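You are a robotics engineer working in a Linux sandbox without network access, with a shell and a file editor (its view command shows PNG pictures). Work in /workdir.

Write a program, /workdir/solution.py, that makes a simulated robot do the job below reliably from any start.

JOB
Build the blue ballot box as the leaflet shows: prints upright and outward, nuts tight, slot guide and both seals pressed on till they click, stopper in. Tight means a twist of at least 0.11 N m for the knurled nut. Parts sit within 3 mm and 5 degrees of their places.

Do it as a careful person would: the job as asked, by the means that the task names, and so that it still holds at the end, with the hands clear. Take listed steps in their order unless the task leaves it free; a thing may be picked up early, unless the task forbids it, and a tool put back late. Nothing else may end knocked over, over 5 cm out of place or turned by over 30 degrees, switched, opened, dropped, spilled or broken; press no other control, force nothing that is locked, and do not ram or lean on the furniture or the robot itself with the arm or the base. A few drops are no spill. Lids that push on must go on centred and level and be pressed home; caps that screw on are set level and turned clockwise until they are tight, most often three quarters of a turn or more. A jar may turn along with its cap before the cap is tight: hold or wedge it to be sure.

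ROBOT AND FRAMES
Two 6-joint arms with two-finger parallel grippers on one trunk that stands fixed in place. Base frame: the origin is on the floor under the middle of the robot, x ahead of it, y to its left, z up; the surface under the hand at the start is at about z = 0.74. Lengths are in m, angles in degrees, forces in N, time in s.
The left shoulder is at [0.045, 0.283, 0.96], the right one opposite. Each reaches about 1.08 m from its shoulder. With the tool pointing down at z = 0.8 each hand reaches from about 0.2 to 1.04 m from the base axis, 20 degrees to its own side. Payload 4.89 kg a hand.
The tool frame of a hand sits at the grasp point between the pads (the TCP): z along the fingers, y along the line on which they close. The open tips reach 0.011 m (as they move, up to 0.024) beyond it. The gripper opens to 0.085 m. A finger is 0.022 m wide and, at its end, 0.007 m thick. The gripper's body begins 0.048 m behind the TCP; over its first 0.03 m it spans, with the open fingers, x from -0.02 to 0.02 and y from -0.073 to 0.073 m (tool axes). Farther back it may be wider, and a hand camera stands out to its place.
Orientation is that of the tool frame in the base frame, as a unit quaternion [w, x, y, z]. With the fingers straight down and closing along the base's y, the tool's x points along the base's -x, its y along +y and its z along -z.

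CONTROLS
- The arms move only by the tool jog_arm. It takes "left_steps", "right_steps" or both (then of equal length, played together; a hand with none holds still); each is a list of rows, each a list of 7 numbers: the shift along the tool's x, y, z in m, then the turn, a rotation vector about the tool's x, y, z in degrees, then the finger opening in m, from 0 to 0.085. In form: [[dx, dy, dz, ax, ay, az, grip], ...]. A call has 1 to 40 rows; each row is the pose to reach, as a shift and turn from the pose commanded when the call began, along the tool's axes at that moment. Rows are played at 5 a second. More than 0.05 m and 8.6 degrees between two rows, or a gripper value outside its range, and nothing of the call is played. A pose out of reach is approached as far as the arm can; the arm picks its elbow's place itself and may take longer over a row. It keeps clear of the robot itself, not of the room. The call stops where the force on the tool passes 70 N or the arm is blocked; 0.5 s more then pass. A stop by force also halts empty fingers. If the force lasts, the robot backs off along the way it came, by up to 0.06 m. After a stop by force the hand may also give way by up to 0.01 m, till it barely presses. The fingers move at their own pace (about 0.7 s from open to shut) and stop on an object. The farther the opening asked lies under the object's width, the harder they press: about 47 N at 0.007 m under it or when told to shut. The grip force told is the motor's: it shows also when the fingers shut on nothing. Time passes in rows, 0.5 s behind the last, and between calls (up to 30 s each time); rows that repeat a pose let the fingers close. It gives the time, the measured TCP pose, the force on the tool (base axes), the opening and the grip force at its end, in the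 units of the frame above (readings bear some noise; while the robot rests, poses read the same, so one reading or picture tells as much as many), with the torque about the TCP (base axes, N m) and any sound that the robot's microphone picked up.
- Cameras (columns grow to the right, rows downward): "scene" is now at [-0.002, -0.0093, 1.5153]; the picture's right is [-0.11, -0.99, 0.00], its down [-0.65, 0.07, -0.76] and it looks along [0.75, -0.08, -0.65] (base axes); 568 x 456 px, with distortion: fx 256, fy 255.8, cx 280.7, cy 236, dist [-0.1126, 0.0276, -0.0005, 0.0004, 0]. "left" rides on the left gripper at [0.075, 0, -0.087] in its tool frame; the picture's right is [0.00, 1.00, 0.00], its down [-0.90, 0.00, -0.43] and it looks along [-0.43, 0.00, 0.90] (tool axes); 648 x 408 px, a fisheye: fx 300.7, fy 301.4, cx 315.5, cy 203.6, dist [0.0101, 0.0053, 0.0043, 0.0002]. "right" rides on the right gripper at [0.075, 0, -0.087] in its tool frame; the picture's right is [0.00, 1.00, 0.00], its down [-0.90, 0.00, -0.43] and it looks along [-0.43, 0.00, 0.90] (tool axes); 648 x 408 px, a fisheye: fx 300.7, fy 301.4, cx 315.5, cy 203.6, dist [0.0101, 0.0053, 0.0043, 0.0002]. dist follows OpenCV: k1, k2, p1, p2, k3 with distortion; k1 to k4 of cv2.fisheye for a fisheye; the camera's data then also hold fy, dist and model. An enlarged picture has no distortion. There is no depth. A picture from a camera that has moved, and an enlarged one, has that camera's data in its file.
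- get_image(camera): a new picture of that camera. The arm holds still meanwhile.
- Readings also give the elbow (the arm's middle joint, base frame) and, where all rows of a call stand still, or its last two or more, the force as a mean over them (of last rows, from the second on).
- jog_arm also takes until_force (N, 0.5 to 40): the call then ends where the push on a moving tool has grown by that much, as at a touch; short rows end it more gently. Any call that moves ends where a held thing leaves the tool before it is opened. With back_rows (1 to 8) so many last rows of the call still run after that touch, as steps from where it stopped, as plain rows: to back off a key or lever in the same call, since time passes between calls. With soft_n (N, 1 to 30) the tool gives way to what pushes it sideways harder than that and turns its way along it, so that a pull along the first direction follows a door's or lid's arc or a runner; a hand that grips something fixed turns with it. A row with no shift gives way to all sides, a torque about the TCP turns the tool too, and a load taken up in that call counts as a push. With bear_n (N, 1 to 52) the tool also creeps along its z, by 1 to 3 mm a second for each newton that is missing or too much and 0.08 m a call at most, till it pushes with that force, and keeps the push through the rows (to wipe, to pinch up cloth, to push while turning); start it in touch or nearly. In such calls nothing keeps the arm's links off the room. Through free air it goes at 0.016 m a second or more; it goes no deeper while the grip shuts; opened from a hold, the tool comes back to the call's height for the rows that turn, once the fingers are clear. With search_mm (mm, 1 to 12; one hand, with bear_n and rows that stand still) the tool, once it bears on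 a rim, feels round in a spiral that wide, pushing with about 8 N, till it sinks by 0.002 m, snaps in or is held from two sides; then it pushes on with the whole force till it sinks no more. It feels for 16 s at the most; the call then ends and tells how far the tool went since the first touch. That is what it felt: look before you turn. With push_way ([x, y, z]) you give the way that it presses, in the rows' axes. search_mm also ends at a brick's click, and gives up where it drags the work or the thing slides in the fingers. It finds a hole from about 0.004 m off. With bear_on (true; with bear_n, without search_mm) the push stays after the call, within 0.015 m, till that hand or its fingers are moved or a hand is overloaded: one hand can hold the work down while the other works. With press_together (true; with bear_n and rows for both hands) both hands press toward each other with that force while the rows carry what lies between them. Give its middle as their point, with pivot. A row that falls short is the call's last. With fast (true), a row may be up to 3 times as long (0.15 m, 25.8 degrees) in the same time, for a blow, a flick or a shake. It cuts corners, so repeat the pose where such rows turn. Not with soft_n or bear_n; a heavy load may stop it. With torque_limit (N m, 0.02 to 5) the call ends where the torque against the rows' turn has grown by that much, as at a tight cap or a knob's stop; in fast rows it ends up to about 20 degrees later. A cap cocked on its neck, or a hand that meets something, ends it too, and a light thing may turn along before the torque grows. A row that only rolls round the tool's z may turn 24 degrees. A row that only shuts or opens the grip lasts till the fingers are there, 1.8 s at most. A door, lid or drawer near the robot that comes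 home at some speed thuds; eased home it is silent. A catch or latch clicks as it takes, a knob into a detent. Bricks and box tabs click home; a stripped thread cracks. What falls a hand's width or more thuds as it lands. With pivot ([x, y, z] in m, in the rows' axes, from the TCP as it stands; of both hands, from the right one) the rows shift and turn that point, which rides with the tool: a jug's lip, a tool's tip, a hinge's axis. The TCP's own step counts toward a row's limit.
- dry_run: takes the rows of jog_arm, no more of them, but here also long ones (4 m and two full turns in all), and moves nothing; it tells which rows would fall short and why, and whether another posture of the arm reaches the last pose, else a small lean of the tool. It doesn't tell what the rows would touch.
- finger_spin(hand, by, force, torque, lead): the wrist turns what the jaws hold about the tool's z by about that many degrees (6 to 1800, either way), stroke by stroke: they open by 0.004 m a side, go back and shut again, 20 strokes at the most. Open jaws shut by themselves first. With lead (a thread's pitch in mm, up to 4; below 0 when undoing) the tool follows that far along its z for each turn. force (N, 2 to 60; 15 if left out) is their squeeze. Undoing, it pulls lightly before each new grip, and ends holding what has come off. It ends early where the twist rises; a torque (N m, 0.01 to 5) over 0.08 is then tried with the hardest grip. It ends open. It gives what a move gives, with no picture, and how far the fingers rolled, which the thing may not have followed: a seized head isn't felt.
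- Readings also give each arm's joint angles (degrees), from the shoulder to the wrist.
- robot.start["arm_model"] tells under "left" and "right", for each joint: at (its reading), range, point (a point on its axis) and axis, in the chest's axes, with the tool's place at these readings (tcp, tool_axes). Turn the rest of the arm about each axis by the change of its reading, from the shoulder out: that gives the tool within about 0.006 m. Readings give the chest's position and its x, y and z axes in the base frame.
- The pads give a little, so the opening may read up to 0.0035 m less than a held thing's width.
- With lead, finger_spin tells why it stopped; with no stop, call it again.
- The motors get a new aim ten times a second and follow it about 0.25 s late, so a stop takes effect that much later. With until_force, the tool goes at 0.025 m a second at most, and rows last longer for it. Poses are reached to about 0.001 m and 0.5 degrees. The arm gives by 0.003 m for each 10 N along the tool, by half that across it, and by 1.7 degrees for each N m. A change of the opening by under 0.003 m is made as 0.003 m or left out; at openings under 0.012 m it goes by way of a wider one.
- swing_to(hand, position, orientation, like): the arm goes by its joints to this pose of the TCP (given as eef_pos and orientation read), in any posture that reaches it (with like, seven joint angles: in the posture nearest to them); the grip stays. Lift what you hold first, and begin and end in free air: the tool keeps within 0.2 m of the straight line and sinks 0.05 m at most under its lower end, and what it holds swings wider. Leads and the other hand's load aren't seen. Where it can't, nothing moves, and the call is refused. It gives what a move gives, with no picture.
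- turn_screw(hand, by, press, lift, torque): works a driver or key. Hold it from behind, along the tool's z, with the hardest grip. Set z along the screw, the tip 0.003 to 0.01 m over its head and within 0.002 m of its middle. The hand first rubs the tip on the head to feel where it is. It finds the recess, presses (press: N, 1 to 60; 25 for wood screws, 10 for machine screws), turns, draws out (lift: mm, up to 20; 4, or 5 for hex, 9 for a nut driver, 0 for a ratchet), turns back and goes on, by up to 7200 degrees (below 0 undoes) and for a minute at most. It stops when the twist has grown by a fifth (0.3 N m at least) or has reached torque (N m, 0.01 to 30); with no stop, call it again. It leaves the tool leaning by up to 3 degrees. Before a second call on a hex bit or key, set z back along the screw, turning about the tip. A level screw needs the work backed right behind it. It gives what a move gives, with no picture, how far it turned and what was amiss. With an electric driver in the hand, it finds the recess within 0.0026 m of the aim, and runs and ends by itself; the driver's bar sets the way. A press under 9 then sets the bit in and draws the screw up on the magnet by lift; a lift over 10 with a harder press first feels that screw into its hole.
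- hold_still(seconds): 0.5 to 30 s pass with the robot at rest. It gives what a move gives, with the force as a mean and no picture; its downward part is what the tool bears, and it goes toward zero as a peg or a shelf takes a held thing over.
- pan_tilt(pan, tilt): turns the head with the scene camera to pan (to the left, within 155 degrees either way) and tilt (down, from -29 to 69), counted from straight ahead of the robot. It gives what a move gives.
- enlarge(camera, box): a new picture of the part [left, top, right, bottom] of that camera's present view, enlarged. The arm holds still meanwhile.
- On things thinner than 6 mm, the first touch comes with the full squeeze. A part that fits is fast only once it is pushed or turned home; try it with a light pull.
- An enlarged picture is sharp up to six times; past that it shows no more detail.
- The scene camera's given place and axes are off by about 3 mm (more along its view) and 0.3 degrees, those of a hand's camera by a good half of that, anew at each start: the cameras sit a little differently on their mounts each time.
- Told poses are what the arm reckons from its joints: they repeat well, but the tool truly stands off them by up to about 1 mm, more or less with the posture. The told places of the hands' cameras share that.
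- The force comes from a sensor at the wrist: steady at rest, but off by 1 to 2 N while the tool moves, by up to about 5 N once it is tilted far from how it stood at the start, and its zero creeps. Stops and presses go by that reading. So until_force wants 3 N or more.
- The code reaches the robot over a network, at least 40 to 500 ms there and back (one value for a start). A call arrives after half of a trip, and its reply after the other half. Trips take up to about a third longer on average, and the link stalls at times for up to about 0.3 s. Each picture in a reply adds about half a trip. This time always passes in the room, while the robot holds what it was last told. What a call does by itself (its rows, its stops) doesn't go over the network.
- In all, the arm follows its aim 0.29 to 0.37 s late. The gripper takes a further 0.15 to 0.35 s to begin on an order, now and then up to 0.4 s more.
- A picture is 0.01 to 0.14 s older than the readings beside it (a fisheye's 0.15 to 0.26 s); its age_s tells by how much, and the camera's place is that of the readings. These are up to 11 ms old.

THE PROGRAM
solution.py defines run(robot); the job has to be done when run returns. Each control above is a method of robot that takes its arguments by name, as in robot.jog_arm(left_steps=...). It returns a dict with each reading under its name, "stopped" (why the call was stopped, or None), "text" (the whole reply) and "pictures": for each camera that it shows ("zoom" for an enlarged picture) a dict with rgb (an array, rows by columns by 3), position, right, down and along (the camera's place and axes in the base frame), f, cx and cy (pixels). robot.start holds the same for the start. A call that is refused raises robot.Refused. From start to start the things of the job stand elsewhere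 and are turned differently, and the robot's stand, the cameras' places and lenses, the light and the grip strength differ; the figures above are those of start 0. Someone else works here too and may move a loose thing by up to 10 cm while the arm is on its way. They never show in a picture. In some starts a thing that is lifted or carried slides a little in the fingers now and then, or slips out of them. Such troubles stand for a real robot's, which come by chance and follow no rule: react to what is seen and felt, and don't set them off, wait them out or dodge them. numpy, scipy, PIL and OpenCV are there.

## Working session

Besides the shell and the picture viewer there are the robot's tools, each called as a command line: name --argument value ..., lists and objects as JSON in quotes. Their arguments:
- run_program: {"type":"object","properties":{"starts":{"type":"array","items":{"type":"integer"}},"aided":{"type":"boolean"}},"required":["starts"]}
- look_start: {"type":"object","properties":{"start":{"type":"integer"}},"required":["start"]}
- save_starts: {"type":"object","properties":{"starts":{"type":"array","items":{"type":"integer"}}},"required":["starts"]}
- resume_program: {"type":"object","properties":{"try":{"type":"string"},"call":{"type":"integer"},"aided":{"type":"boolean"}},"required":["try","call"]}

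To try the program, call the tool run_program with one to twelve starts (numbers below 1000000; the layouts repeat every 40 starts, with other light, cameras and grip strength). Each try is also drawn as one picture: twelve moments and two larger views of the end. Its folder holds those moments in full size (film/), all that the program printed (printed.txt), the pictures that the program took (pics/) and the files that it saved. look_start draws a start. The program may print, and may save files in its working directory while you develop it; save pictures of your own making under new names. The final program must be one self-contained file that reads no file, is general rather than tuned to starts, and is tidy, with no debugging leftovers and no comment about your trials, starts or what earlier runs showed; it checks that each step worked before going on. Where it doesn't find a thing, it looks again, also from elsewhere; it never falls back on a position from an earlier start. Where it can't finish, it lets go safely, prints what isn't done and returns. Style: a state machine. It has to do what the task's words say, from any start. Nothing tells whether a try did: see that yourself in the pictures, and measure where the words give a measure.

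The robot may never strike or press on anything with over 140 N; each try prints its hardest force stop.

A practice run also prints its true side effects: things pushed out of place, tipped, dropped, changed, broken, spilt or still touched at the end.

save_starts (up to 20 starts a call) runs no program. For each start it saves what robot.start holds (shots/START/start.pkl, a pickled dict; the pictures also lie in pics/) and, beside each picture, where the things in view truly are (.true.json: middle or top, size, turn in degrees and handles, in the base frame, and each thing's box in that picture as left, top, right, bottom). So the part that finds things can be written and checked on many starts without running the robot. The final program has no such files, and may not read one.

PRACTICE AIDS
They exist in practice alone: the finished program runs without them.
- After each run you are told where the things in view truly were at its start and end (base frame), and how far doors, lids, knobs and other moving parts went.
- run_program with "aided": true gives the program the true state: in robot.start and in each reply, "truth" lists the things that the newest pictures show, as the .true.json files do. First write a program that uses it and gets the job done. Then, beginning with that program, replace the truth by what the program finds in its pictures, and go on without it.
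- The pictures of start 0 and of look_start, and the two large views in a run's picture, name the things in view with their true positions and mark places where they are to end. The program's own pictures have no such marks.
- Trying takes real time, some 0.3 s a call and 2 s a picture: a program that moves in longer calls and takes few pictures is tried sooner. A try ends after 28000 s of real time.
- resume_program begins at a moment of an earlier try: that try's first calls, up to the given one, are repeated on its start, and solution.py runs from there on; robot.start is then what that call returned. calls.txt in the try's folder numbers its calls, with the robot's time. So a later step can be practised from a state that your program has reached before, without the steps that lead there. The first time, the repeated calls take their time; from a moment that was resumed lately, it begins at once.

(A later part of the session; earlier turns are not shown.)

```bash
cd /workdir && cat dev/p8_skills.py
```

```text
# ---------------------------------------------------------------- looking

SPOTS = [(0.72, 0.22), (0.93, 0.22), (0.93, 0.04), (0.72, 0.04),
         (0.72, -0.62), (0.93, -0.62), (0.93, -0.38), (0.72, -0.38), (0.72, -0.15), (0.93, -0.15)]
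HELD = np.array([1.2 * MM, 0.4 * MM, 1.2 * MM, 0.4, 1.3, 0.4])
IN_PLANE = np.array([1, 0, 1, 0, 1, 0])
PADS = at(z=0.014)
SUSPICIOUS, CONVINCING = 0.15, 0.22


def fit_near(view, shape, pose, spreads, screens):
    """The shape's pose within these spreads, or None; the farther off a pose is, the better it has to fit."""
    best, best_share = refine([view], shape, pose, spreads[0], screens, 4.0)
    for spread, enough, lead in zip(spreads, (0.95, 0.85, 0.6), (0.02, 0.08, 0.08)):
        if best_share < enough:
            seen, share = locate([view], shape, pose, spread, screens)
            if share > best_share + lead:
                best, best_share = seen, share
    return best if best_share > 0.48 else None


class Crew:
    """Both arms at the bench: moving about and looking at things."""

    def __init__(self, robot):
        self.robot = robot
        self.right, self.left = Arm(robot, "right"), Arm(robot, "left")
        self.bench = Bench()

    def other(self, arm):
        return self.left if arm is self.right else self.right

    def obstacles(self, arm, *without, berth=BERTH):
        other = self.other(arm)
        return np.vstack([self.bench.boxes(arm.load, other.load, *without), other.space(other.pose, berth)])

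    def route(self, arm, goal):
        return arm.route(goal, self.obstacles(arm)) or arm.route(goal, self.obstacles(arm, berth=0.0))

    def go(self, arm, goal):
        stops = self.route(arm, goal)
        if not stops:
            raise Trouble(f"the {arm.name} hand has no free way")
        arm.travel(stops)

    def park(self, arm, wide=False):
        goal = at(0.45 - 0.13 * wide, (0.5 + 0.15 * wide) * arm.side, 1.05) @ DOWN
        if apart(arm.pose, goal) > 0.01:
            self.go(arm, goal)

    def view(self, arm, points):
        view, other = arm.view(points), self.other(arm)
        view.screens.append((hand_shape(other.gap), other.pose))
        return view

    def scan(self, spots, yaw=0.0):
        """A view of the table round each of these spots."""
        views = []
        for x, y in spots:
            arm, point = self.left if y > 0 else self.right, np.array([x, y, TABLE])
            self.park(self.other(arm))
            self.go(arm, arm.within_reach(arm.sighting(point, 0.42, yaw * arm.side, 60 * (x - 0.8))))
            if arm.trust < 0.85 and arm.gap > WIDE - 3 * MM:
                arm.calibrate()
            views.append(self.view(arm, point + np.array([(0.15 * i, 0.17 * j, 0) for i, j in SIGNS])))
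        return views

    def search(self, kind):
        """Looks all over for the base, the plate or the rack, the second time from the side."""
        for yaw in (0, -35):
            if not self.bench.all(kind):
                self.bench.survey(self.scan([(x + 0.001 * yaw, y + 0.002 * yaw) for x, y in SPOTS], yaw))
        if not self.bench.all(kind):
            raise Hopeless(f"no {kind} is to be seen")

    def close_looks(self, corners):
        """Views of the space within these corners from near by, from above and from two sides."""
        middle, screens = corners.mean(0), self.bench.screens()
        arm = self.left if middle[1] > 0 else self.right
        near = 0.17 + 0.7 * np.ptp(corners, axis=0).max()
        self.park(self.other(arm))
        arm.grip, obstacles, options, views = WIDE, self.obstacles(arm), [], []
        for extra, yaw, tilt in itertools.product((0, 0.08), range(-120, 121, 30), (-12, 10, 30)):
            T = arm.sighting(middle, near + extra, yaw, tilt)
            eye = (T @ arm.mount)[:3, 3]
            cost = 0.3 * arm.strain([T], WIDE, obstacles) + 3 * extra
            if cost < 0.6:
                options.append((T, unit(eye - middle), cost + hidden(middle + 0.4 * (corners - middle), eye, screens).mean() * 2))
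        while options and len(views) < 3:
            def worth(option):
                novelty = min((norm(option[1] - unit(view.eye - middle)) for view in views), default=option[1][2] ** 2)
                return novelty - option[2]
            if stops := self.route(arm, options.pop(np.argmax([worth(option) for option in options]))[0]):
                arm.travel(stops)
                views.append(self.view(arm, corners))
        return views

    def inspect(self, kind, pose, hints=()):
        """Finds out from near by how such a thing lies that seems to be about there; gives it, or None."""
        shape = SHAPES[kind]
        views = self.close_looks(apply(pose, shape.corners + np.sign(shape.corners - shape.middle) * 8 * MM))
        pose, weight = self.bench.find_fallen(kind, views, [pose, *hints]) if views else (None, 0.0)
        return self.bench.add(kind, pose) if weight > CONVINCING else None

    def catch_up(self, view):
        """Measures the small parts in this view anew, since a falling thing may have nudged them."""
        for thing in small_parts(self.bench):
            if view.inside(view.project(apply(thing.pose, thing.shape.corners))).all():
                pose = fit_near(view, thing.shape, thing.pose, [thing.spread(), thing.spread(4)], self.bench.screens(thing))
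                thing.pose = thing.pose if pose is None else pose

    def hunt(self, kind, near, hints=()):
        """Finds a part however it lies: round that place first, then all over the table."""
        near = np.maximum(near, [self.bench.edge + 0.08, -1])
        spots = sorted(SPOTS, key=lambda spot: norm(spot - near))
        looks = [(near, yaw) for yaw in (0, -60, 35)] + [(spot, yaw) for yaw in (0, -50) for spot in spots]
        mirages = []
        for spot, yaw in looks:
            self.left.grip = self.right.grip = WIDE
            views = self.scan([spot], yaw)
            self.catch_up(views[0])
            for _ in range(2):
                pose, weight = self.bench.find_fallen(kind, views, hints, mirages)
                if weight < SUSPICIOUS:
                    break
                if thing := self.inspect(kind, pose, [T for T in hints if apart(T, pose) < 0.05]):
                    return thing
                mirages.append(pose)
        raise Hopeless(f"no {kind} is to be seen")

    def look_again(self, thing):
        """Makes sure of how a part lies."""
        self.bench.things.remove(thing)
        return self.inspect(thing.kind, thing.pose) or self.hunt(thing.kind, thing.pose[:2, 3])

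    def back_in_slot(self, panel):
        """Looks whether a lost panel has dropped into a slot of the rack or of the box, and tells if so."""
        for carrier in {carrier for pose, carrier in panel.haunts if pose[2, 3] < TABLE + 0.02 and lean_of(pose) < ASKEW}:
            slots = [pose for pose, each in panel.haunts if each is carrier]
            views = self.close_looks(np.vstack([apply(pose, panel.shape.corners) for pose in slots]))
            if (pose := in_slot(panel.kind, views, slots, self.bench.screens())) is not None:
                return bool(self.bench.add(panel.kind, pose, carrier))
        return False

    def follow(self, carrier):
        """Looks whether a carrier has been moved with all that is on it, and tells if so."""
        return self.bench.find_moved(carrier, self.scan([carrier.pose[:2, 3]])[0])

    def find_again(self, thing):
        """Finds a thing that wasn't at its place: moved along with its carrier, fallen back, or elsewhere."""
        root = self.bench.root(thing)
        if self.bench.with_riders(root)[1:] and (self.follow(root) or self.bench.with_riders(thing)[1:]):
            return
        self.bench.things.remove(thing)
        if thing.kind in ("base", "rack"):
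            return self.search(thing.kind)
        thing.haunts = thing.haunts or self.bench.haunts(thing)
        if thing.kind in PANELS:
            return self.back_in_slot(thing) or self.hunt(thing.kind, thing.pose[:2, 3], [thing.pose])
        found = self.hunt(thing.kind, thing.pose[:2, 3], [pose for pose, _ in thing.haunts])
        for pose, carrier in thing.haunts:
            if apart(pose, found.pose) < 5 * MM and lean_of(found.pose) < ASKEW and not thing.fitted:
                found.carrier = carrier
        self.bench.fence()

    def measure(self, arm, thing):
        """The thing's pose in a new picture; None if it isn't about where it was."""
        view = self.view(arm, apply(thing.pose, thing.shape.corners))
        return fit_near(view, thing.shape, thing.pose, [thing.spread(), thing.spread(4)], self.bench.screens(thing))

    def update(self, arm, thing):
        """Measures a thing anew, and makes sure that the plan for it still holds."""
        before, pose = thing.pose, self.measure(arm, thing)
        if pose is None:
            raise Trouble(f"the {thing.kind} isn't where it was", thing)
        flat = thing.kind in SUPPORTS and lean_of(before) < 1.5
        self.bench.move(thing, levelled(pose, before[2, 3]) if flat else pose)
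        if apart(before, pose) > 8 * MM:
            raise Trouble(f"the {thing.kind} has been moved")

    def look_over(self, thing):
        """Measures the base or the plate on it from above, with the right hand empty."""
        arm = self.right
        self.go(arm, arm.within_reach(arm.sighting(thing.pose[:3, 3] * [1, 1, 0] + UP * (TABLE + 0.12), 0.26, 10, 0)))
        self.update(arm, thing)

    def measure_load(self, arm, view, free=1.0):
        """Finds how the load lies in the fingers; free weights the ways in which it may have shifted."""
        thing, pads = arm.load, arm.pose @ PADS
        slip = IN_PLANE + [0, 0, 0, 2 * (thing.kind == "top"), 0, 0]
        spreads = [HELD * np.maximum(free * (1 + scale * slip), 0.01) for scale in (0, 2, 6)]
        seen = fit_near(view, thing.shape.moved(inv(PADS) @ arm.hold), pads, spreads, self.bench.screens(thing))
        if seen is None:
            raise Trouble(f"the {thing.kind} can't be made out in the fingers", thing)
        arm.hold = inv(arm.pose) @ seen @ inv(PADS) @ arm.hold
        thing.pose = arm.pose @ arm.hold

    def own_look(self, arm):
        """Measures the load with its hand's camera, which sees a panel only edge on."""
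        view = self.view(arm, apply(arm.load.pose, arm.load.shape.corners))
        self.measure_load(arm, view, 1 - IN_PLANE if arm.load.kind in PANELS else 1.0)

    def side_look(self, drop):
        """Measures the right hand's panel against the base with the left camera, from clear of its way down."""
        left, right, base = self.left, self.right, self.bench.one("base")
        panel = right.load
        obstacles = np.vstack([self.obstacles(left), right.space(at(z=-drop) @ right.pose)])
        poses = [left.sighting(panel.pose[:3, 3], distance, yaw, 45) for distance in (0.33, 0.4) for yaw in range(-110, 1, 10)]
        costs = [left.strain([T], left.gap, obstacles) - 30 * clearance(left.links(T), obstacles)
                 - 3 * abs(T[:3, 2] @ panel.pose[:3, 1]) for T in poses]
        if np.isinf(min(costs)):
            raise Trouble("the left hand can't get a look at the panel")
        self.go(left, poses[np.argmin(costs)])
        view = self.view(left, np.vstack([apply(thing.pose, thing.shape.corners) for thing in (panel, base)]))
        frame = [base] + self.bench.all("post")
        seen = fit_near(view, joined(frame), base.pose, [RESTING * [0.5, 0.5, 1.7, 0.7, 0.7, 0.15]], self.bench.screens(*frame))
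        if seen is not None:
            view.camera = base.pose @ inv(seen) @ view.camera
        self.measure_load(right, view, IN_PLANE)

    def rod_shift(self, arm, seat):
        """How far the seat's rod stands from where the plate puts it."""
        base = self.bench.one("base")
        shaft = Shape([rod(seat.corner, FLOOR + POST_HIGH + PLATE)])
        view = self.view(arm, apply(base.pose, shaft.corners))
        seen = fit_near(view, shaft, base.pose, [[0.7 * MM, 0.7 * MM, 0.2 * MM, 0.01, 0.01, 0.01]], self.bench.screens(base))
        return np.eye(4) if seen is None else at(*(seen - base.pose)[:2, 3])

    def confirm(self, arm, thing):
        """Sees that a part sits in its place, looking a second time from farther off if need be."""
        for yaw in (None, 20, -30):
            if yaw:
                self.go(arm, arm.within_reach(arm.sighting(apply(thing.pose, thing.shape.middle), 0.26, yaw, 15)))
            pose = self.measure(arm, thing)
            if pose is not None and apart(pose, thing.pose) < 3 * MM and lean_of(pose) < 4:
                return pose
        raise Trouble(f"the {thing.kind} doesn't sit in its place", thing)


def tick_height(view, panel):
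    """How far over the panel's middle the print's red tick shows, which is in its upper half; 0 if it doesn't show."""
    x, z = np.meshgrid(np.arange(-30, 31) * MM, np.arange(5, 105) * MM)
    red = sample(np.float32(tinted(view, "red")[0]), view.project(apply(panel.pose, np.dstack([x, 0 * x, z])))) > 0.5
    return z[red].mean() - panel.shape.middle[2] if red.sum() > 40 else 0.0


# ---------------------------------------------------------------- handling

PROBES = [(0, 0), (1.2, 0), (-1.2, 0), (0, 1.3), (0, -1.3), (1.2, 1.3), (-1.2, -1.3), (1.2, -1.3), (-1.2, 1.3)]
FLIP = site(z=PANEL_HIGH) @ rx(180)
NUT_PITCH, STROKE, TIGHT = 0.8 * MM, 320, 0.16


class Builder(Crew):
    """The hands' skills; each raises Trouble where it finds that it didn't work."""

    def stand_by(self, arm, thing, grip):
        """Brings the open fingers near a thing and measures it from there."""
        arm.fingers(grip.width + grip.spare)
        self.go(arm, thing.pose @ grip.pose @ at(z=-STAND_OFF))
        self.update(arm, thing)

    def pinch(self, arm, thing, grip):
        """Moves in and shuts the fingers; at the base's low rim their tips go right down to its floor."""
        T = thing.pose @ grip.pose @ at(z=2 * MM * (thing.kind == "base"))
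        near = T @ at(z=-0.025)
        arm.play(arm.line(arm.aim, near, 0.015) + arm.line(near, T, 0.005) + [T], until_force=6)
        if apart(arm.pose, T) > 4 * MM:
            raise Trouble(f"the fingers met something on the way to the {thing.kind}", thing)
        arm.fingers(0.0)
        thing.width, thing.source, arm.hold = grip.width, thing.pose, inv(arm.pose) @ thing.pose

    def close_on(self, arm, thing, grip):
        self.pinch(arm, thing, grip)
        if not arm.grips(grip.width):
            raise Trouble(f"the fingers missed the {thing.kind}", thing)
        arm.hold[1, 3] = inv(grip.pose)[1, 3]

    def lift(self, arm, thing, grip):
        self.stand_by(arm, thing, grip)
        self.close_on(arm, thing, grip)
        arm.load, thing.haunts, thing.carrier = thing, self.bench.haunts(thing), None
        arm.shift(at(z=LIFTS[thing.kind]) @ arm.aim, 0.01)

    def pick(self, arm, things, ways):
        """Lifts the first of the things that the hand can carry along one of the ways; tells if there was one."""
< truncated lines 289-316 >
...e way")

    def set_down(self, arm, pose, blind=False):
        """Lowers the load to that pose; blind, it is lowered by feel alone and the fingers open wider."""
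        thing = arm.load
        self.go(arm, at(z=0.025) @ pose @ inv(arm.hold))
        if not blind:
            self.own_look(arm)
            arm.shift(at(z=6 * MM) @ pose @ inv(arm.hold))
        arm.sink(np.arange(1, 33 if blind else 11) * MM, 4)
        self.let_go(arm, 0.025 if blind else 8 * MM)
        thing.pose, thing.haunts = pose, []

    def put_aside(self, thing, avoid):
        """Sets a part on a free spot of the table, upright or as much nearer to that as the hand can."""
        spots, turned_over = free_spots(self.bench, self.right, thing, avoid), lean_of(thing.pose) > 20
        for plan, arm in itertools.product((righting, removal), (self.right, self.left)):
            if choice := spots and plan(arm, thing, spots, self.bench.boxes(thing)):
                break
        else:
            if (goal := place_apart(self.bench, self.right, thing)) is None:
                raise Trouble(f"no hand can get at the {thing.kind}", thing)
            self.slide(self.right, self.bench.one("base"), goal)
            return self.look_again(thing)
        self.park(self.other(arm))
        self.lift(arm, thing, choice[0])
        self.set_down(arm, choice[1][-1], blind=plan is removal)
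        if turned_over or plan is removal:
            self.look_again(thing)

    def put_away(self, arm, avoid=NOTHING, blind=False):
        """Sets whatever the hand holds on a free spot of the table, or else back where it came from."""
        if thing := arm.load:
            ways = []
            if thing.kind in PANELS:
                ways = placings(thing, free_spots(self.bench, arm, thing, avoid), DOWN @ rx(40) @ arm.hold)
            elif thing.kind != "top":
                attitude = thing.pose if lean_of(thing.pose) > 20 else ry(0)
                ways = placings(thing, free_spots(self.bench, self.right, thing, avoid), attitude)
            way = easiest(arm, ways, self.obstacles(arm))
            self.set_down(arm, way[-1] if way else thing.source, blind)

    def draw_back(self, arm):
        """Frees an empty hand along its fingers, and raises a full one."""
        if arm.load:
            arm.shift(arm.within_reach(at(z=np.clip(1.0 - arm.pose[2, 3], 0.02, 0.13)) @ arm.pose), 0.01)
        elif clearance(arm.body(arm.pose, arm.gap), self.bench.boxes()) < 0.03:
            self.let_go(arm)

    def tow(self, panel):
        """Drags a fallen panel toward the table's edge with two fingertips pressed on it."""
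        small, obstacles = small_parts(self.bench), self.obstacles(self.left, panel)
        way = (towing_way(self.bench, self.left, panel, obstacles, self.bench.boxes(panel))
               or towing_way(self.bench, self.left, panel, obstacles, self.bench.boxes(panel, *small)))
        if not way:
            raise Trouble(f"the {panel.kind} panel is hemmed in", panel)
        lane = np.vstack([panel.shape.boxes(T @ resting(panel.shape, rx(90))) for T in way])
        if thing := next((thing for thing in small if clearance(lane, thing.boxes()) < 3 * MM), None):
            return self.put_aside(thing, np.vstack([lane, FINISHED.boxes(self.bench.one("base").pose)]))
        flat = abs(panel.pose[2, 1]) > 0.995
        gap, high = 0.04 * flat, apply(panel.pose, panel.shape.middle)[2] - TABLE + 2 * MM
        tips = [at(z=high + finger_tip(gap)) @ pointing(yaw) for yaw in range(0, 360, 30)]
        options = [(arm, [T @ tool for T in way[:count]]) for count in (len(way), 12, 6, 3)[not flat:]
                   for arm in (self.left, self.right) for tool in tips]
        costs = [arm.strain(poses, gap, self.bench.boxes(panel)) - len(poses) for arm, poses in options]
        if np.isinf(min(costs)):
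            raise Trouble(f"no hand can get at the {panel.kind} panel", panel)
        arm, poses = options[np.argmin(costs)]
        self.park(self.other(arm), wide=True)
        arm.grip = gap
        self.go(arm, at(z=0.025) @ poses[0])
        arm.sink(np.arange(2, 40, 2) * MM, 4)
        arm.drag(poses, 7)
        arm.shift(at(z=0.05) @ arm.aim)
        panel.pose = at(*(arm.pose - poses[0])[:2, 3]) @ panel.pose
        self.look_again(panel)

    def take_up(self, kind):
        """The left hand takes a panel: a fallen one first, else one from the rack; tells if that stands upright."""
        left = self.left
        for _ in range(8):
            panel = next((panel for panel in self.bench.loose(kind) if not panel.carrier), None)
            if not panel:
                if self.pick(left, self.bench.loose(kind), [[]]):
                    return True
                break
            self.park(self.right, wide=True)
            obstacles = self.obstacles(left, panel)
            if choice := best_grip(left, panel, edge_grips(panel), [[]], obstacles, obstacles):
                self.stand_by(left, panel, choice[0])
                self.pinch(left, panel, choice[0])
                left.shift(left.within_reach(at(z=0.09) @ left.aim), 0.006)
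                left.load, left.hold, panel.haunts = panel, squared(left.hold), []
                left.check_load()
                left.hold = left.hold @ rz(180 * (left.hold[2, 0] < 0))
                left.hold = left.hold @ FLIP if left.hold[2, 2] > 0 else left.hold
                return False
            self.tow(panel)
        raise Trouble(f"the left hand can't get at the {kind} panel")

    def present(self):
        """The left hand holds out its panel, and the right camera measures it; gives the view."""
        left, right = self.left, self.right
        pose = handover_pose(left, right, self.bench.edge, self.bench.boxes(left.load))
        sight = right.sighting(apply(pose, left.load.shape.middle), 0.22, 105 + yaw_of(pose), 45)
        if clearance(right.body(sight, right.gap), left.space(left.pose)) < 0.012:
            self.park(right, wide=True)
            self.go(left, pose @ inv(left.hold))
        self.go(right, sight)
        self.go(left, pose @ inv(left.hold))
        face = self.view(right, apply(left.load.pose, left.load.shape.corners))
        self.measure_load(left, face)
        tick = tick_height(face, left.load) if left.load.kind == "printed" else MM
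        if angle_between(left.load.pose, pose) > 2:
            self.go(left, pose @ inv(left.hold))
        return tick

    def pass_panel(self, kind):
        """The left hand takes a panel and holds it out with its print upright; the right takes it by its top edge."""
        left, right = self.left, self.right
        upright = bool(left.load) or self.take_up(kind)
        panel, grip = left.load, taking_over(kind)
        for _ in range(3):
            tick = self.present()
            if tick > 0 or tick == 0 and upright:
                break
            left.hold, upright = left.hold @ FLIP, tick < 0
        else:
            raise Trouble("the panel's print can't be made out")
        right.grip = 0.02
        self.go(right, panel.pose @ grip.pose @ at(z=-0.04))
        self.measure_load(left, self.view(right, apply(panel.pose, panel.shape.corners)), 2 * (1 - IN_PLANE))
        self.close_on(right, panel, grip)
        right.load, right.hold = panel, right.hold @ rz(180 * (tick == 0))
        self.let_go(left)
        self.go(left, at(0.6, 0.35, 1.05) @ pointing(-90, 40))

    def align(self, arm, seat):
        """Brings the load over its seat and measures both; gives the pose in which it will sit."""
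        host, top = self.bench.one(seat.host), self.bench.one("top")
        poses = seat.poses(self.bench)
        costs = [way_strain(arm, seat.way(T), inv(arm.hold), arm.load.width, self.obstacles(arm)) for T in poses]
        local = inv(host.pose) @ poses[np.argmin(costs)]

        def over():
            return at(z=seat.hover) @ host.pose @ local @ inv(arm.hold)

        arm.load.haunts.append((seat.way(host.pose @ local)[1], None))
        self.go(arm, over())
        if arm.load is not top:
            self.update(arm, top if top.fitted else host)
        for _ in range(3):
            if apart(over(), arm.pose) > 3 * MM or angle_between(over(), arm.pose) > 1.5:
                arm.shift(over())
            self.own_look(arm)
            if seat.kind in PANELS:
                self.side_look(seat.hover)
            if apart(over(), arm.pose) < 4 * MM and angle_between(over(), arm.pose) < 2:
                break
        return (np.eye(4) if seat.corner is None else self.rod_shift(arm, seat)) @ host.pose @ local

    def settle(self, arm, pose):
        """Moves the load's foot to that pose, making up for how the arm misses its aim."""
        aim = pose @ inv(arm.hold)
        for _ in range(5):
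            arm.play(arm.line(arm.aim, aim, 0.005) + [aim])
            miss = (pose - arm.load.pose)[:3, 3]
            if norm(miss[:2]) < 0.55 * MM:
                break
            aim = at(*0.7 * miss) @ aim

    def insert(self, arm, seat, pose):
        """Feels the load into its opening, trying round the aim where it catches, and lowers it till it rests."""
        def height():
            return (arm.load.pose - pose)[2, 3]

        for x, y in PROBES:
            self.settle(arm, pose @ site(x, y, 3) @ at(z=seat.entry))
            arm.sink(np.arange(1, 9 + 0.4 * seat.push) * 0.8 * MM, seat.push)
            if height() < seat.entry - 2.6 * MM:
                break
            arm.shift(at(z=4 * MM) @ arm.aim)
        else:
            raise Trouble(f"the {seat.kind} doesn't find its opening", arm.load if seat.kind in ROUND else None)
        for more in (2, 8, 16):
            near = max(MM, height() - seat.rest - 3 * MM)
            arm.sink([*np.arange(5 * MM, near, 5 * MM), *(near + np.arange(7) * MM)], seat.push + more)
            if height() < seat.rest + min(4 * MM, 0.3 * (seat.entry - seat.rest)):
                return
        raise Trouble(f"the {seat.kind} sticks on its way down")

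    def fetch(self, seat):
        """Gets a part for that seat into the right hand."""
        arm = self.right
        if not self.bench.loose(seat.kind):
            self.hunt(seat.kind, np.array(SPOTS[-2]))
        if seat.kind in PANELS:
            return self.pass_panel(seat.kind)
        self.park(self.left)
        if seat.kind == "top":
            self.look_over(self.bench.one("base"))
        for _ in range(7):
            things = sorted(self.bench.loose(seat.kind), key=lambda thing: norm(thing.pose[:3, 3] - arm.shoulder))
            askew = [thing for thing in things if lean_of(thing.pose) > 20 and thing.kind != "top"]
            if not askew and self.pick(arm, things, [seat.way(T) for T in seat.poses(self.bench)]):
                return
            if seat.kind == "top":
                break
            self.put_aside((askew or things)[0], FINISHED.boxes(self.bench.one("base").pose))
            self.park(self.left)
        raise Trouble(f"the right hand can't get at the {seat.kind}")

    def fit(self, seat):
        """Sets a part in its seat, unless one has dropped into it, and sees that it sits there."""
        arm = self.right
        thing = next((each for each in self.bench.loose(seat.kind) if seat.holds(self.bench, each)), None)
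        if arm.load or not thing:
            if not arm.load:
                self.fetch(seat)
            thing, pose = arm.load, self.align(arm, seat)
            self.insert(arm, seat, pose)
            arm.load, thing.pose, thing.haunts = None, at(z=seat.rest) @ pose, []
            self.let_go(arm)
        seen = self.confirm(arm, thing)
        if seat.kind in ("top", "guide", "nut"):
            thing.pose = levelled(seen, thing.pose[2, 3])
        thing.carrier, thing.fitted, thing.haunts, seat.part = self.bench.one(seat.host), True, [], thing

    def screw_down(self, seat):
        """Runs the nut down its rod in long strokes, then tries that it is tight."""
        arm, nut = self.right, seat.part
        plate, lead = seat.poses(self.bench)[0][2, 3], NUT_PITCH * STROKE / 360

        def round_nut(back=0.0):
            return arm.tool((nut.pose @ GRIPS["nut"][0].pose)[:3, 3] + back * UP, -UP, arm.twist(arm.aim))

        arm.grip = 0.028
        self.go(arm, round_nut(0.035))
        arm.play(arm.line(arm.aim, round_nut(), 0.005), until_force=6)
        stopped = False
        for _ in range(16):
            arm.grip = 0.028
            arm.roll(arm.twist(arm.aim) - STROKE / 2)
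            if (pose := self.measure(arm, nut)) is not None and apart(pose, nut.pose) < 5 * MM:
                nut.pose = levelled(pose, pose[2, 3])
            if stopped and nut.pose[2, 3] < plate + seat.rest / 2:
                break
            if apart(arm.pose, round_nut()) > MM or lean_of(arm.aim @ DOWN) > 0.7:
                arm.shift(round_nut())
            arm.grip = 0.017
            stopped = arm.roll(STROKE, lead, torque_limit=TIGHT + 0.04)
            if arm.gap < arm.grip + 0.6 * MM:
                raise Trouble("the nut isn't between the fingers", nut)
            nut.pose = at(z=0 if stopped else -lead) @ nut.pose
        else:
            raise Trouble("the nut doesn't run down")
        arm.roll(90)
        reply = arm.read(self.robot.finger_spin(hand=arm.name, by=360, lead=NUT_PITCH / MM, torque=TIGHT))
        arm.aim = arm.pose
        self.let_go(arm)
        if "rose to the torque" not in reply["text"]:
            raise Trouble("the nut isn't tight")

    def press_home(self, seat):
        """Presses on the part's top with the fingertips, harder each time, till it clicks; the stopper has no catch."""
        arm, thing = self.right, seat.part
        arm.grip = 0.013 if thing.kind == "guide" else 0.0
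        tips = [T @ at(z=thing.shape.high[2]) @ DOWN @ at(z=-finger_tip(arm.grip)) for T in all_round(seat.symmetry, thing.pose)]
        touch = min(tips, key=lambda T: abs(arm.twist(T) - arm.twist(arm.aim)) + 360 * (abs(arm.twist(T)) > 172))
        arm.fingers(arm.grip)
        self.go(arm, at(z=0.025) @ touch)
        arm.sink([*np.arange(5, 21, 5) * MM, *np.arange(21, 31) * MM], 4)
        proud = (arm.pose - touch)[2, 3]
        if abs(proud) > 5 * MM:
            raise Trouble(f"the fingertips missed the {thing.kind}", thing)
        if proud > 1.8 * MM and thing.kind == "guide":
            thing.pose, thing.fitted, seat.part = at(z=proud) @ thing.pose, False, None
            raise Trouble("the guide hangs over its slot")
        for force in (24, 38, 52):
            if not arm.clicked():
                arm.play([arm.aim] * 10, bear_n=force)
                arm.aim = arm.pose
        way = seat.poses(self.bench)[0][2, 3] - thing.pose[2, 3]
        home = (arm.pose - touch)[2, 3] < way + 1.5 * MM if thing.kind == "stopper" else arm.clicked()
        arm.shift(at(z=0.05) @ touch)
        if not home:
            raise Trouble(f"the {thing.kind} doesn't go home")
        thing.pose = at(z=way) @ thing.pose
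```

```bash
cd /workdir && mkdir -p bak/c12 && cp dev/p[0-9]_*.py bak/c12/ && sed -n 285,320p dev/p8_skills.py && cat dev/p7_plan.py
```

```text
        arm.shift(at(z=LIFTS[thing.kind]) @ arm.aim, 0.01)

    def pick(self, arm, things, ways):
        """Lifts the first of the things that the hand can carry along one of the ways; tells if there was one."""
        for thing in things:
            obstacles = self.obstacles(arm, thing)
            if choice := best_grip(arm, thing, GRIPS[thing.kind], ways, obstacles, obstacles):
                self.lift(arm, thing, choice[0])
                return True
        return False

    def let_go(self, arm, spare=8 * MM):
        arm.load = None
        arm.fingers(min(WIDE, max(13 * MM, arm.gap + spare)))
        arm.shift(arm.within_reach(arm.aim @ at(z=-STAND_OFF)))

    def slide(self, arm, thing, goal):
        """Pinches a thing that carries others and slides it along the table."""
        self.park(self.other(arm))
        grip = sliding_grip(self.bench, arm, thing, goal)
        if not grip:
            raise Trouble(f"the {arm.name} hand can't get at the {thing.kind}")
        self.stand_by(arm, thing, grip)
        self.close_on(arm, thing, grip)
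        origin = thing.pose @ thing.origin
        arm.play([T @ inv(arm.hold) for T in sliding(thing.pose, goal, 0.005)], until_force=25)
        self.bench.move(thing, levelled(arm.pose @ arm.hold, TABLE))
        thing.origin = inv(thing.pose) @ origin
        self.let_go(arm)
        self.update(arm, thing)
        if apart(thing.pose, goal) > 0.012:
            raise Trouble(f"the {thing.kind} didn't slide all the way")

    def set_down(self, arm, pose, blind=False):
        """Lowers the load to that pose; blind, it is lowered by feel alone and the fingers open wider."""
        thing = arm.load


# ---------------------------------------------------------------- planning

def way_strain(arm, way, tool, width, obstacles):
    """How awkward it is to carry a part along that way and let go at its end; tool is the hand's pose on it."""
    poses = [pose @ tool for pose in way]
    return arm.strain(poses[:-1] + approach(poses[-1]), width + 8 * MM, obstacles) if way else 0.0


def best_grip(arm, thing, grips, ways, here, there):
    """The easiest grip that takes the thing from among the boxes here along one of the ways among those there."""
    best, choice, easiest_way = np.inf, None, 0.0
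    for grip in sorted(grips, key=lambda grip: grip.cost):
        if grip.cost + easiest_way >= best:
            break
        T = thing.pose @ grip.pose
        taking = grip.cost + arm.strain(lifting(thing.kind, T), grip.width + grip.spare, here)
        if taking + easiest_way < best:
            costs = [way_strain(arm, way, grip.pose, grip.width, there) for way in ways]
            if taking + min(costs) < best:
                best, choice, easiest_way = taking + min(costs), (grip, ways[np.argmin(costs)]), 0.8 * min(costs)
    return choice


def can_take(arm, thing, obstacles, grips=None):
    return any(arm.strain(lifting(thing.kind, thing.pose @ grip.pose), grip.width + grip.spare, obstacles) < np.inf
               for grip in grips or GRIPS[thing.kind])


def sliding(start, goal, step=0.01):
    """Poses along the table from start to goal."""
    shift, turn = (goal - start)[:3, 3], wrap(yaw_of(goal) - yaw_of(start))
    count = int(max(norm(shift) / step, abs(turn) * 0.002 / step)) + 1
    return [at(*shift * s) @ start @ rz(turn * s) for s in np.arange(1, count + 1) / count]


def swept(shape, start, goal):
    return np.vstack([shape.boxes(T) for T in sliding(start, goal, 0.015)])


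def slides(pose, distance, turn, step):
    """Poses round this one within that distance and turn, each with its cost, the nearest first."""
    line = step * np.arange(-int(distance / step), int(distance / step) + 1)
    moves = [(np.hypot(x, y) + 0.002 * abs(a), x, y, a) for x in line for y in line for a in range(-turn, turn + 1, 5)
             if np.hypot(x, y) <= distance]
    return ((cost, at(x, y) @ pose @ rz(a)) for cost, x, y, a in sorted(moves))


def can_slide(bench, thing, goal, fixtures, berth=8 * MM):
    """Whether the thing stays on the table and keeps off the fixtures on its way to the goal."""
    margin = min(berth, clearance(thing.boxes(), fixtures) - MM)
    return (apply(goal, thing.shape.corners)[:, 0].min() > bench.edge + 0.01
            and clearance(swept(thing.shape, thing.pose, goal), fixtures) > margin)


def sliding_grip(bench, arm, thing, goal, cleared=()):
    """The grip by which to slide a thing to the goal, on its leading side if the hand can; None if there is none.

    Once the posts stand, the box is drawn by the post that leads straight ahead, so that this isn't twisted.
    """
    move = apply(inv(thing.pose), goal[:3, 3])[:2]
    grips = [grip._replace(cost=grip.cost + 1 - unit(grip.pose[:2, 3]) @ unit(move)) for grip in GRIPS[thing.kind]]
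    if sum(post.carrier is thing for post in bench.all("post")) == 4:
        ahead = [corner for corner in CORNERS if norm(move - norm(move) * unit(np.array(corner))) < 8 * MM]
        grips = [grip for corner in ahead for grip in corner_grips(*corner)]
    here, there = bench.boxes(*cleared), bench.boxes(*cleared, *bench.with_riders(thing))
    choice = best_grip(arm, thing, grips, [sliding(thing.pose, goal, 0.015)], here, there)
    return choice and choice[0]


def can_build(arm, seats, pose, margin):
    """Whether the arm, pointing down, can work at every rod and side of a base that stands there."""
    if any(arm.slack(pose @ site(x, y, 200) @ DOWN) < margin for x, y in CORNERS):
        return False
    for seat in seats:
        if seat.kind in PANELS:
            tools = [seat.way(T)[0] @ taking_over(seat.kind).pose for T in all_round(seat.symmetry, pose @ seat.pose)]
            if not any(arm.slack(T) > margin and abs(arm.twist(T)) < 172 - 600 * margin for T in tools):
                return False
    return True


def small_parts(bench):
    return [thing for kind in ("nut", "seal", "guide", "stopper") for thing in bench.loose(kind)]


def base_place(bench, arm, seats):
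    """Where to build: where the base stands, or else the place in reach that is easiest to slide it to."""
    base = bench.one("base")
    hemmed_in = [thing for thing in small_parts(bench) if not can_take(arm, thing, bench.boxes(thing))]
    lasting = bench.boxes(base, bench.one("top"), *bench.all("post"), *small_parts(bench))

    def leaves_room(pose):
        return all(can_take(arm, thing, np.vstack([lasting, FINISHED.boxes(pose)])) for thing in hemmed_in
                   if clearance(BASE.boxes(pose), thing.boxes()) < 0.05)

    if can_build(arm, seats, base.pose, 8 * MM) and leaves_room(base.pose):
        return base.pose
    small = [thing for thing in small_parts(bench) if thing not in hemmed_in]
    fixtures = bench.boxes(base, *small)
    for slack, berth in ((14 * MM, 8 * MM), (10 * MM, 2 * MM)):
        best, choice = np.inf, None
        for cost, pose in slides(base.pose, 0.24, 45, 0.012):
            if cost >= best:
                break
            if can_build(arm, seats, pose, slack) and can_slide(bench, base, pose, fixtures, berth) and leaves_room(pose):
                path = swept(BASE, base.pose, pose)
                cost += 0.03 * sum(clearance(path, thing.boxes()) < 8 * MM for thing in small)
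                if cost < best and sliding_grip(bench, arm, base, pose, small):
                    best, choice = cost, pose
        if choice is not None:
            return choice
    raise Trouble("there is no room for the base within reach")


def place_apart(bench, arm, thing):
    """Where to slide the box so that the hands have more room at a part beside it; None if that is no help."""
    base = bench.one("base")
    fixtures = bench.boxes(*bench.with_riders(base))

    def room(pose):
        return clearance(FINISHED.boxes(pose), thing.boxes())

    if -0.01 < room(base.pose) < 0.045:
        for wanted in (0.048, room(base.pose) + 0.015):
            for _, pose in slides(base.pose, 0.15, 0, 0.008):
                if (room(pose) > wanted and can_build(arm, box_seats(), pose, 8 * MM)
                        and can_slide(bench, base, pose, fixtures, 4 * MM) and sliding_grip(bench, arm, base, pose)):
                    return pose
    return None


def rack_place(bench, arm):
    """Where the rack has to stand for its panels to be in reach, with as small a move as will do."""
    rack = bench.one("rack")
    family = bench.with_riders(rack)
    fixtures = bench.boxes(*family, *small_parts(bench))

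    def in_reach(pose, panel, margin):
        ways = (lifting(panel.kind, pose @ inv(rack.pose) @ panel.pose @ grip.pose) for grip in GRIPS[panel.kind])
        return any(min(map(arm.slack, way)) > margin and arm.strain(way, SPARE, fixtures) < np.inf for way in ways)

    if all(in_reach(rack.pose, panel, 7 * MM) for panel in family[1:]):
        return rack.pose
    for margin in (16 * MM, 9 * MM):
        for _, pose in slides(rack.pose @ rack.origin, 0.038, 20, 0.007):
            if all(in_reach(pose, panel, margin) for panel in family[:0:-1]) and can_slide(bench, rack, pose, fixtures):
                return pose
    raise Trouble("the panels are out of reach")


def in_the_way(bench, arm, goal):
    """A small part that lies where the base has to go, or that the finished box would shut in."""
    base = bench.one("base")
    path, box = swept(BASE, base.pose, goal), FINISHED.boxes(goal)
    for thing in small_parts(bench):
        blocks = goal is not base.pose and clearance(path, thing.boxes()) < 8 * MM
        shut_in = not can_take(arm, thing, np.vstack([bench.boxes(thing, base), box]))
        if (blocks or shut_in) and can_take(arm, thing, bench.boxes(thing)):
            return thing
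    return None


def free_spots(bench, arm, thing, avoid):
    """Free spots from which the arm can take the thing however it is turned: the nearest, and some farther off."""
    half = max(thing.shape.high - thing.shape.low) / 2
    footprint = Shape([block(0.8 * half / MM, 0.8 * half / MM, (0, 20))])
    others, turns = np.vstack([bench.boxes(thing), avoid]), () if thing.kind in PANELS else (0, 45, 90, 135)

    def is_free(T):
        return (arm.slack(at(z=0.1) @ T @ DOWN) > 0.03 and clearance(footprint.boxes(T), others) > 0.025
                and all(can_take(arm, Thing(thing.kind, T @ rz(turn)), others) for turn in turns))

    grid = [at(bench.edge + x, y, TABLE) for x in np.arange(0.05 + half / 2, 0.4, 0.04) for y in np.arange(-0.72, 0.3, 0.04)]
    spots = list(itertools.islice(filter(is_free, sorted(grid, key=lambda T: apart(T, thing.pose))), 44))
    return spots[:8] + spots[11::4]


def easiest(arm, ways, obstacles):
    """The way along which the hand carries its load most easily; None if it can take none."""
    costs = [way_strain(arm, way, inv(arm.hold), arm.load.width, obstacles) for way in ways]
    return ways[np.argmin(costs)] if min(costs, default=np.inf) < np.inf else None


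def placings(thing, spots, attitude):
    """The ways to set the thing down on these spots in that attitude."""
    poses = [T @ resting(thing.shape, attitude) for spot in spots for T in all_round(45, spot @ rz(yaw_of(thing.pose)))]
    return [[at(z=0.025) @ T, at(z=4 * MM * (lean_of(T) > 1)) @ T] for T in poses]


def stopovers(arm, thing, spots, attitude, obstacles):
    """The ways to set the thing down in that attitude so that it can be taken again and set upright."""
    def ends_well(grip):
        return any(can_take(arm, Thing(thing.kind, T), NOTHING, [grip]) for T in all_round(90, spots[0]))

    grips = sorted(turning_grips(Thing(thing.kind, attitude), ry(0), 0), key=lambda grip: grip.cost)
    onward = list(itertools.islice(filter(ends_well, grips), 8))
    return [way for way in placings(thing, spots, attitude) if can_take(arm, Thing(thing.kind, way[-1]), obstacles, onward)]


def righting(arm, thing, spots, obstacles):
    """The grip and the way by which the thing gets upright onto a free spot, or to where it can be set upright from."""
    spins, (x, y, z) = [0], thing.pose[2, :3]
    if thing.kind in ROUND:
        spins = range(0, 180, 15) if abs(z) > 0.8 else [np.degrees(np.arctan2(y, x))]
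    grips = GRIPS[thing.kind] + [grip for spin in spins for grip in turning_grips(thing, ry(0), spin)]
    choice = best_grip(arm, thing, grips, placings(thing, spots, ry(0)), obstacles, obstacles)
    for attitude in HALFWAY.get(thing.kind, [ry(90), ry(-90)]):
        if not choice and lean_of(thing.pose) > 20:
            ways = stopovers(arm, thing, spots, attitude, obstacles)
            for spin in spins if ways else ():
                spun = [[T @ rz(-spin) for T in way] for way in ways]
                choice = choice or best_grip(arm, thing, turning_grips(thing, attitude, spin), spun, obstacles, obstacles)
    return choice


def removal(arm, thing, spots, obstacles):
    """The grip and the way by which a thing that can't be turned where it lies at least gets onto a free spot."""
    ways = stopovers(arm, thing, spots, thing.pose, obstacles) or placings(thing, spots, thing.pose)
    return best_grip(arm, thing, rough_grips(thing), ways, obstacles, obstacles)


def towing_way(bench, arm, panel, obstacles, fixtures):
    """The poses along which to drag a fallen panel past the fixtures, till it juts out where the arm can take it."""
    shadow = Shape([block(panel.shape.high[0] / MM, PANEL_HIGH / 2, 200)])
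    start = levelled(at(*apply(panel.pose, panel.shape.middle)) @ rz(yaw_of(panel.pose)), TABLE)
    lying = resting(panel.shape, rx(90))

    def pose_of(cell):
        return at(0.012 * cell[0], 0.012 * cell[1]) @ start @ rz(10 * cell[2])

    def room(cell):
        pose = pose_of(cell)
        return min(clearance(shadow.boxes(pose), fixtures), pose[0, 3] - bench.edge - 0.025, 0.4 - abs(pose[1, 3]))

    moves = [sign * way for way in np.eye(3, dtype=int) for sign in (-1, 1)]
    before, queue = {(0, 0, 0): None}, collections.deque([((0, 0, 0), room((0, 0, 0)))])
    while queue:
        cell, here = queue.popleft()
        there = Thing(panel.kind, pose_of(cell) @ lying)
        juts = bench.edge - apply(there.pose, panel.shape.corners)[:, 0].min()
        if cell != (0, 0, 0) and juts > 0.028 and can_take(arm, there, obstacles, edge_grips(there)):
            way = []
            while cell:
                way, cell = [pose_of(cell)] + way, before[cell]
            return way
        for following in (tuple(cell + move) for move in moves):
            if following not in before and abs(following[2]) < 10 and (free := room(following)) > min(4 * MM, here):
                before[following] = cell
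                queue.append((following, free))
    return None


def handover_pose(left, right, edge, obstacles):
    """Where the left hand holds out its panel, slanted and turned as little as the two hands allow."""
    middle, grip = at(*left.load.shape.middle), taking_over(left.load.kind)

    def cost(pose):
        giving, taking = pose @ inv(left.hold), pose @ grip.pose
        steepness = max(0, lean_of(giving @ DOWN) - 55) / 10 + lean_of(pose) / 30 + abs(wrap(yaw_of(pose) + 90)) / 40
        return (steepness + left.strain([giving], left.gap, obstacles)
                + right.strain(approach(taking)[:3], 0.02, np.vstack([obstacles, hand_shape(left.gap).boxes(giving)])) / 4)

    return min((at(edge + 0.12, 0.05, 0.92) @ middle @ rz(turn - 90) @ ry(slant) @ inv(middle)
                for turn in (0, -20, 20) for slant in range(0, 71, 10)), key=cost)
```

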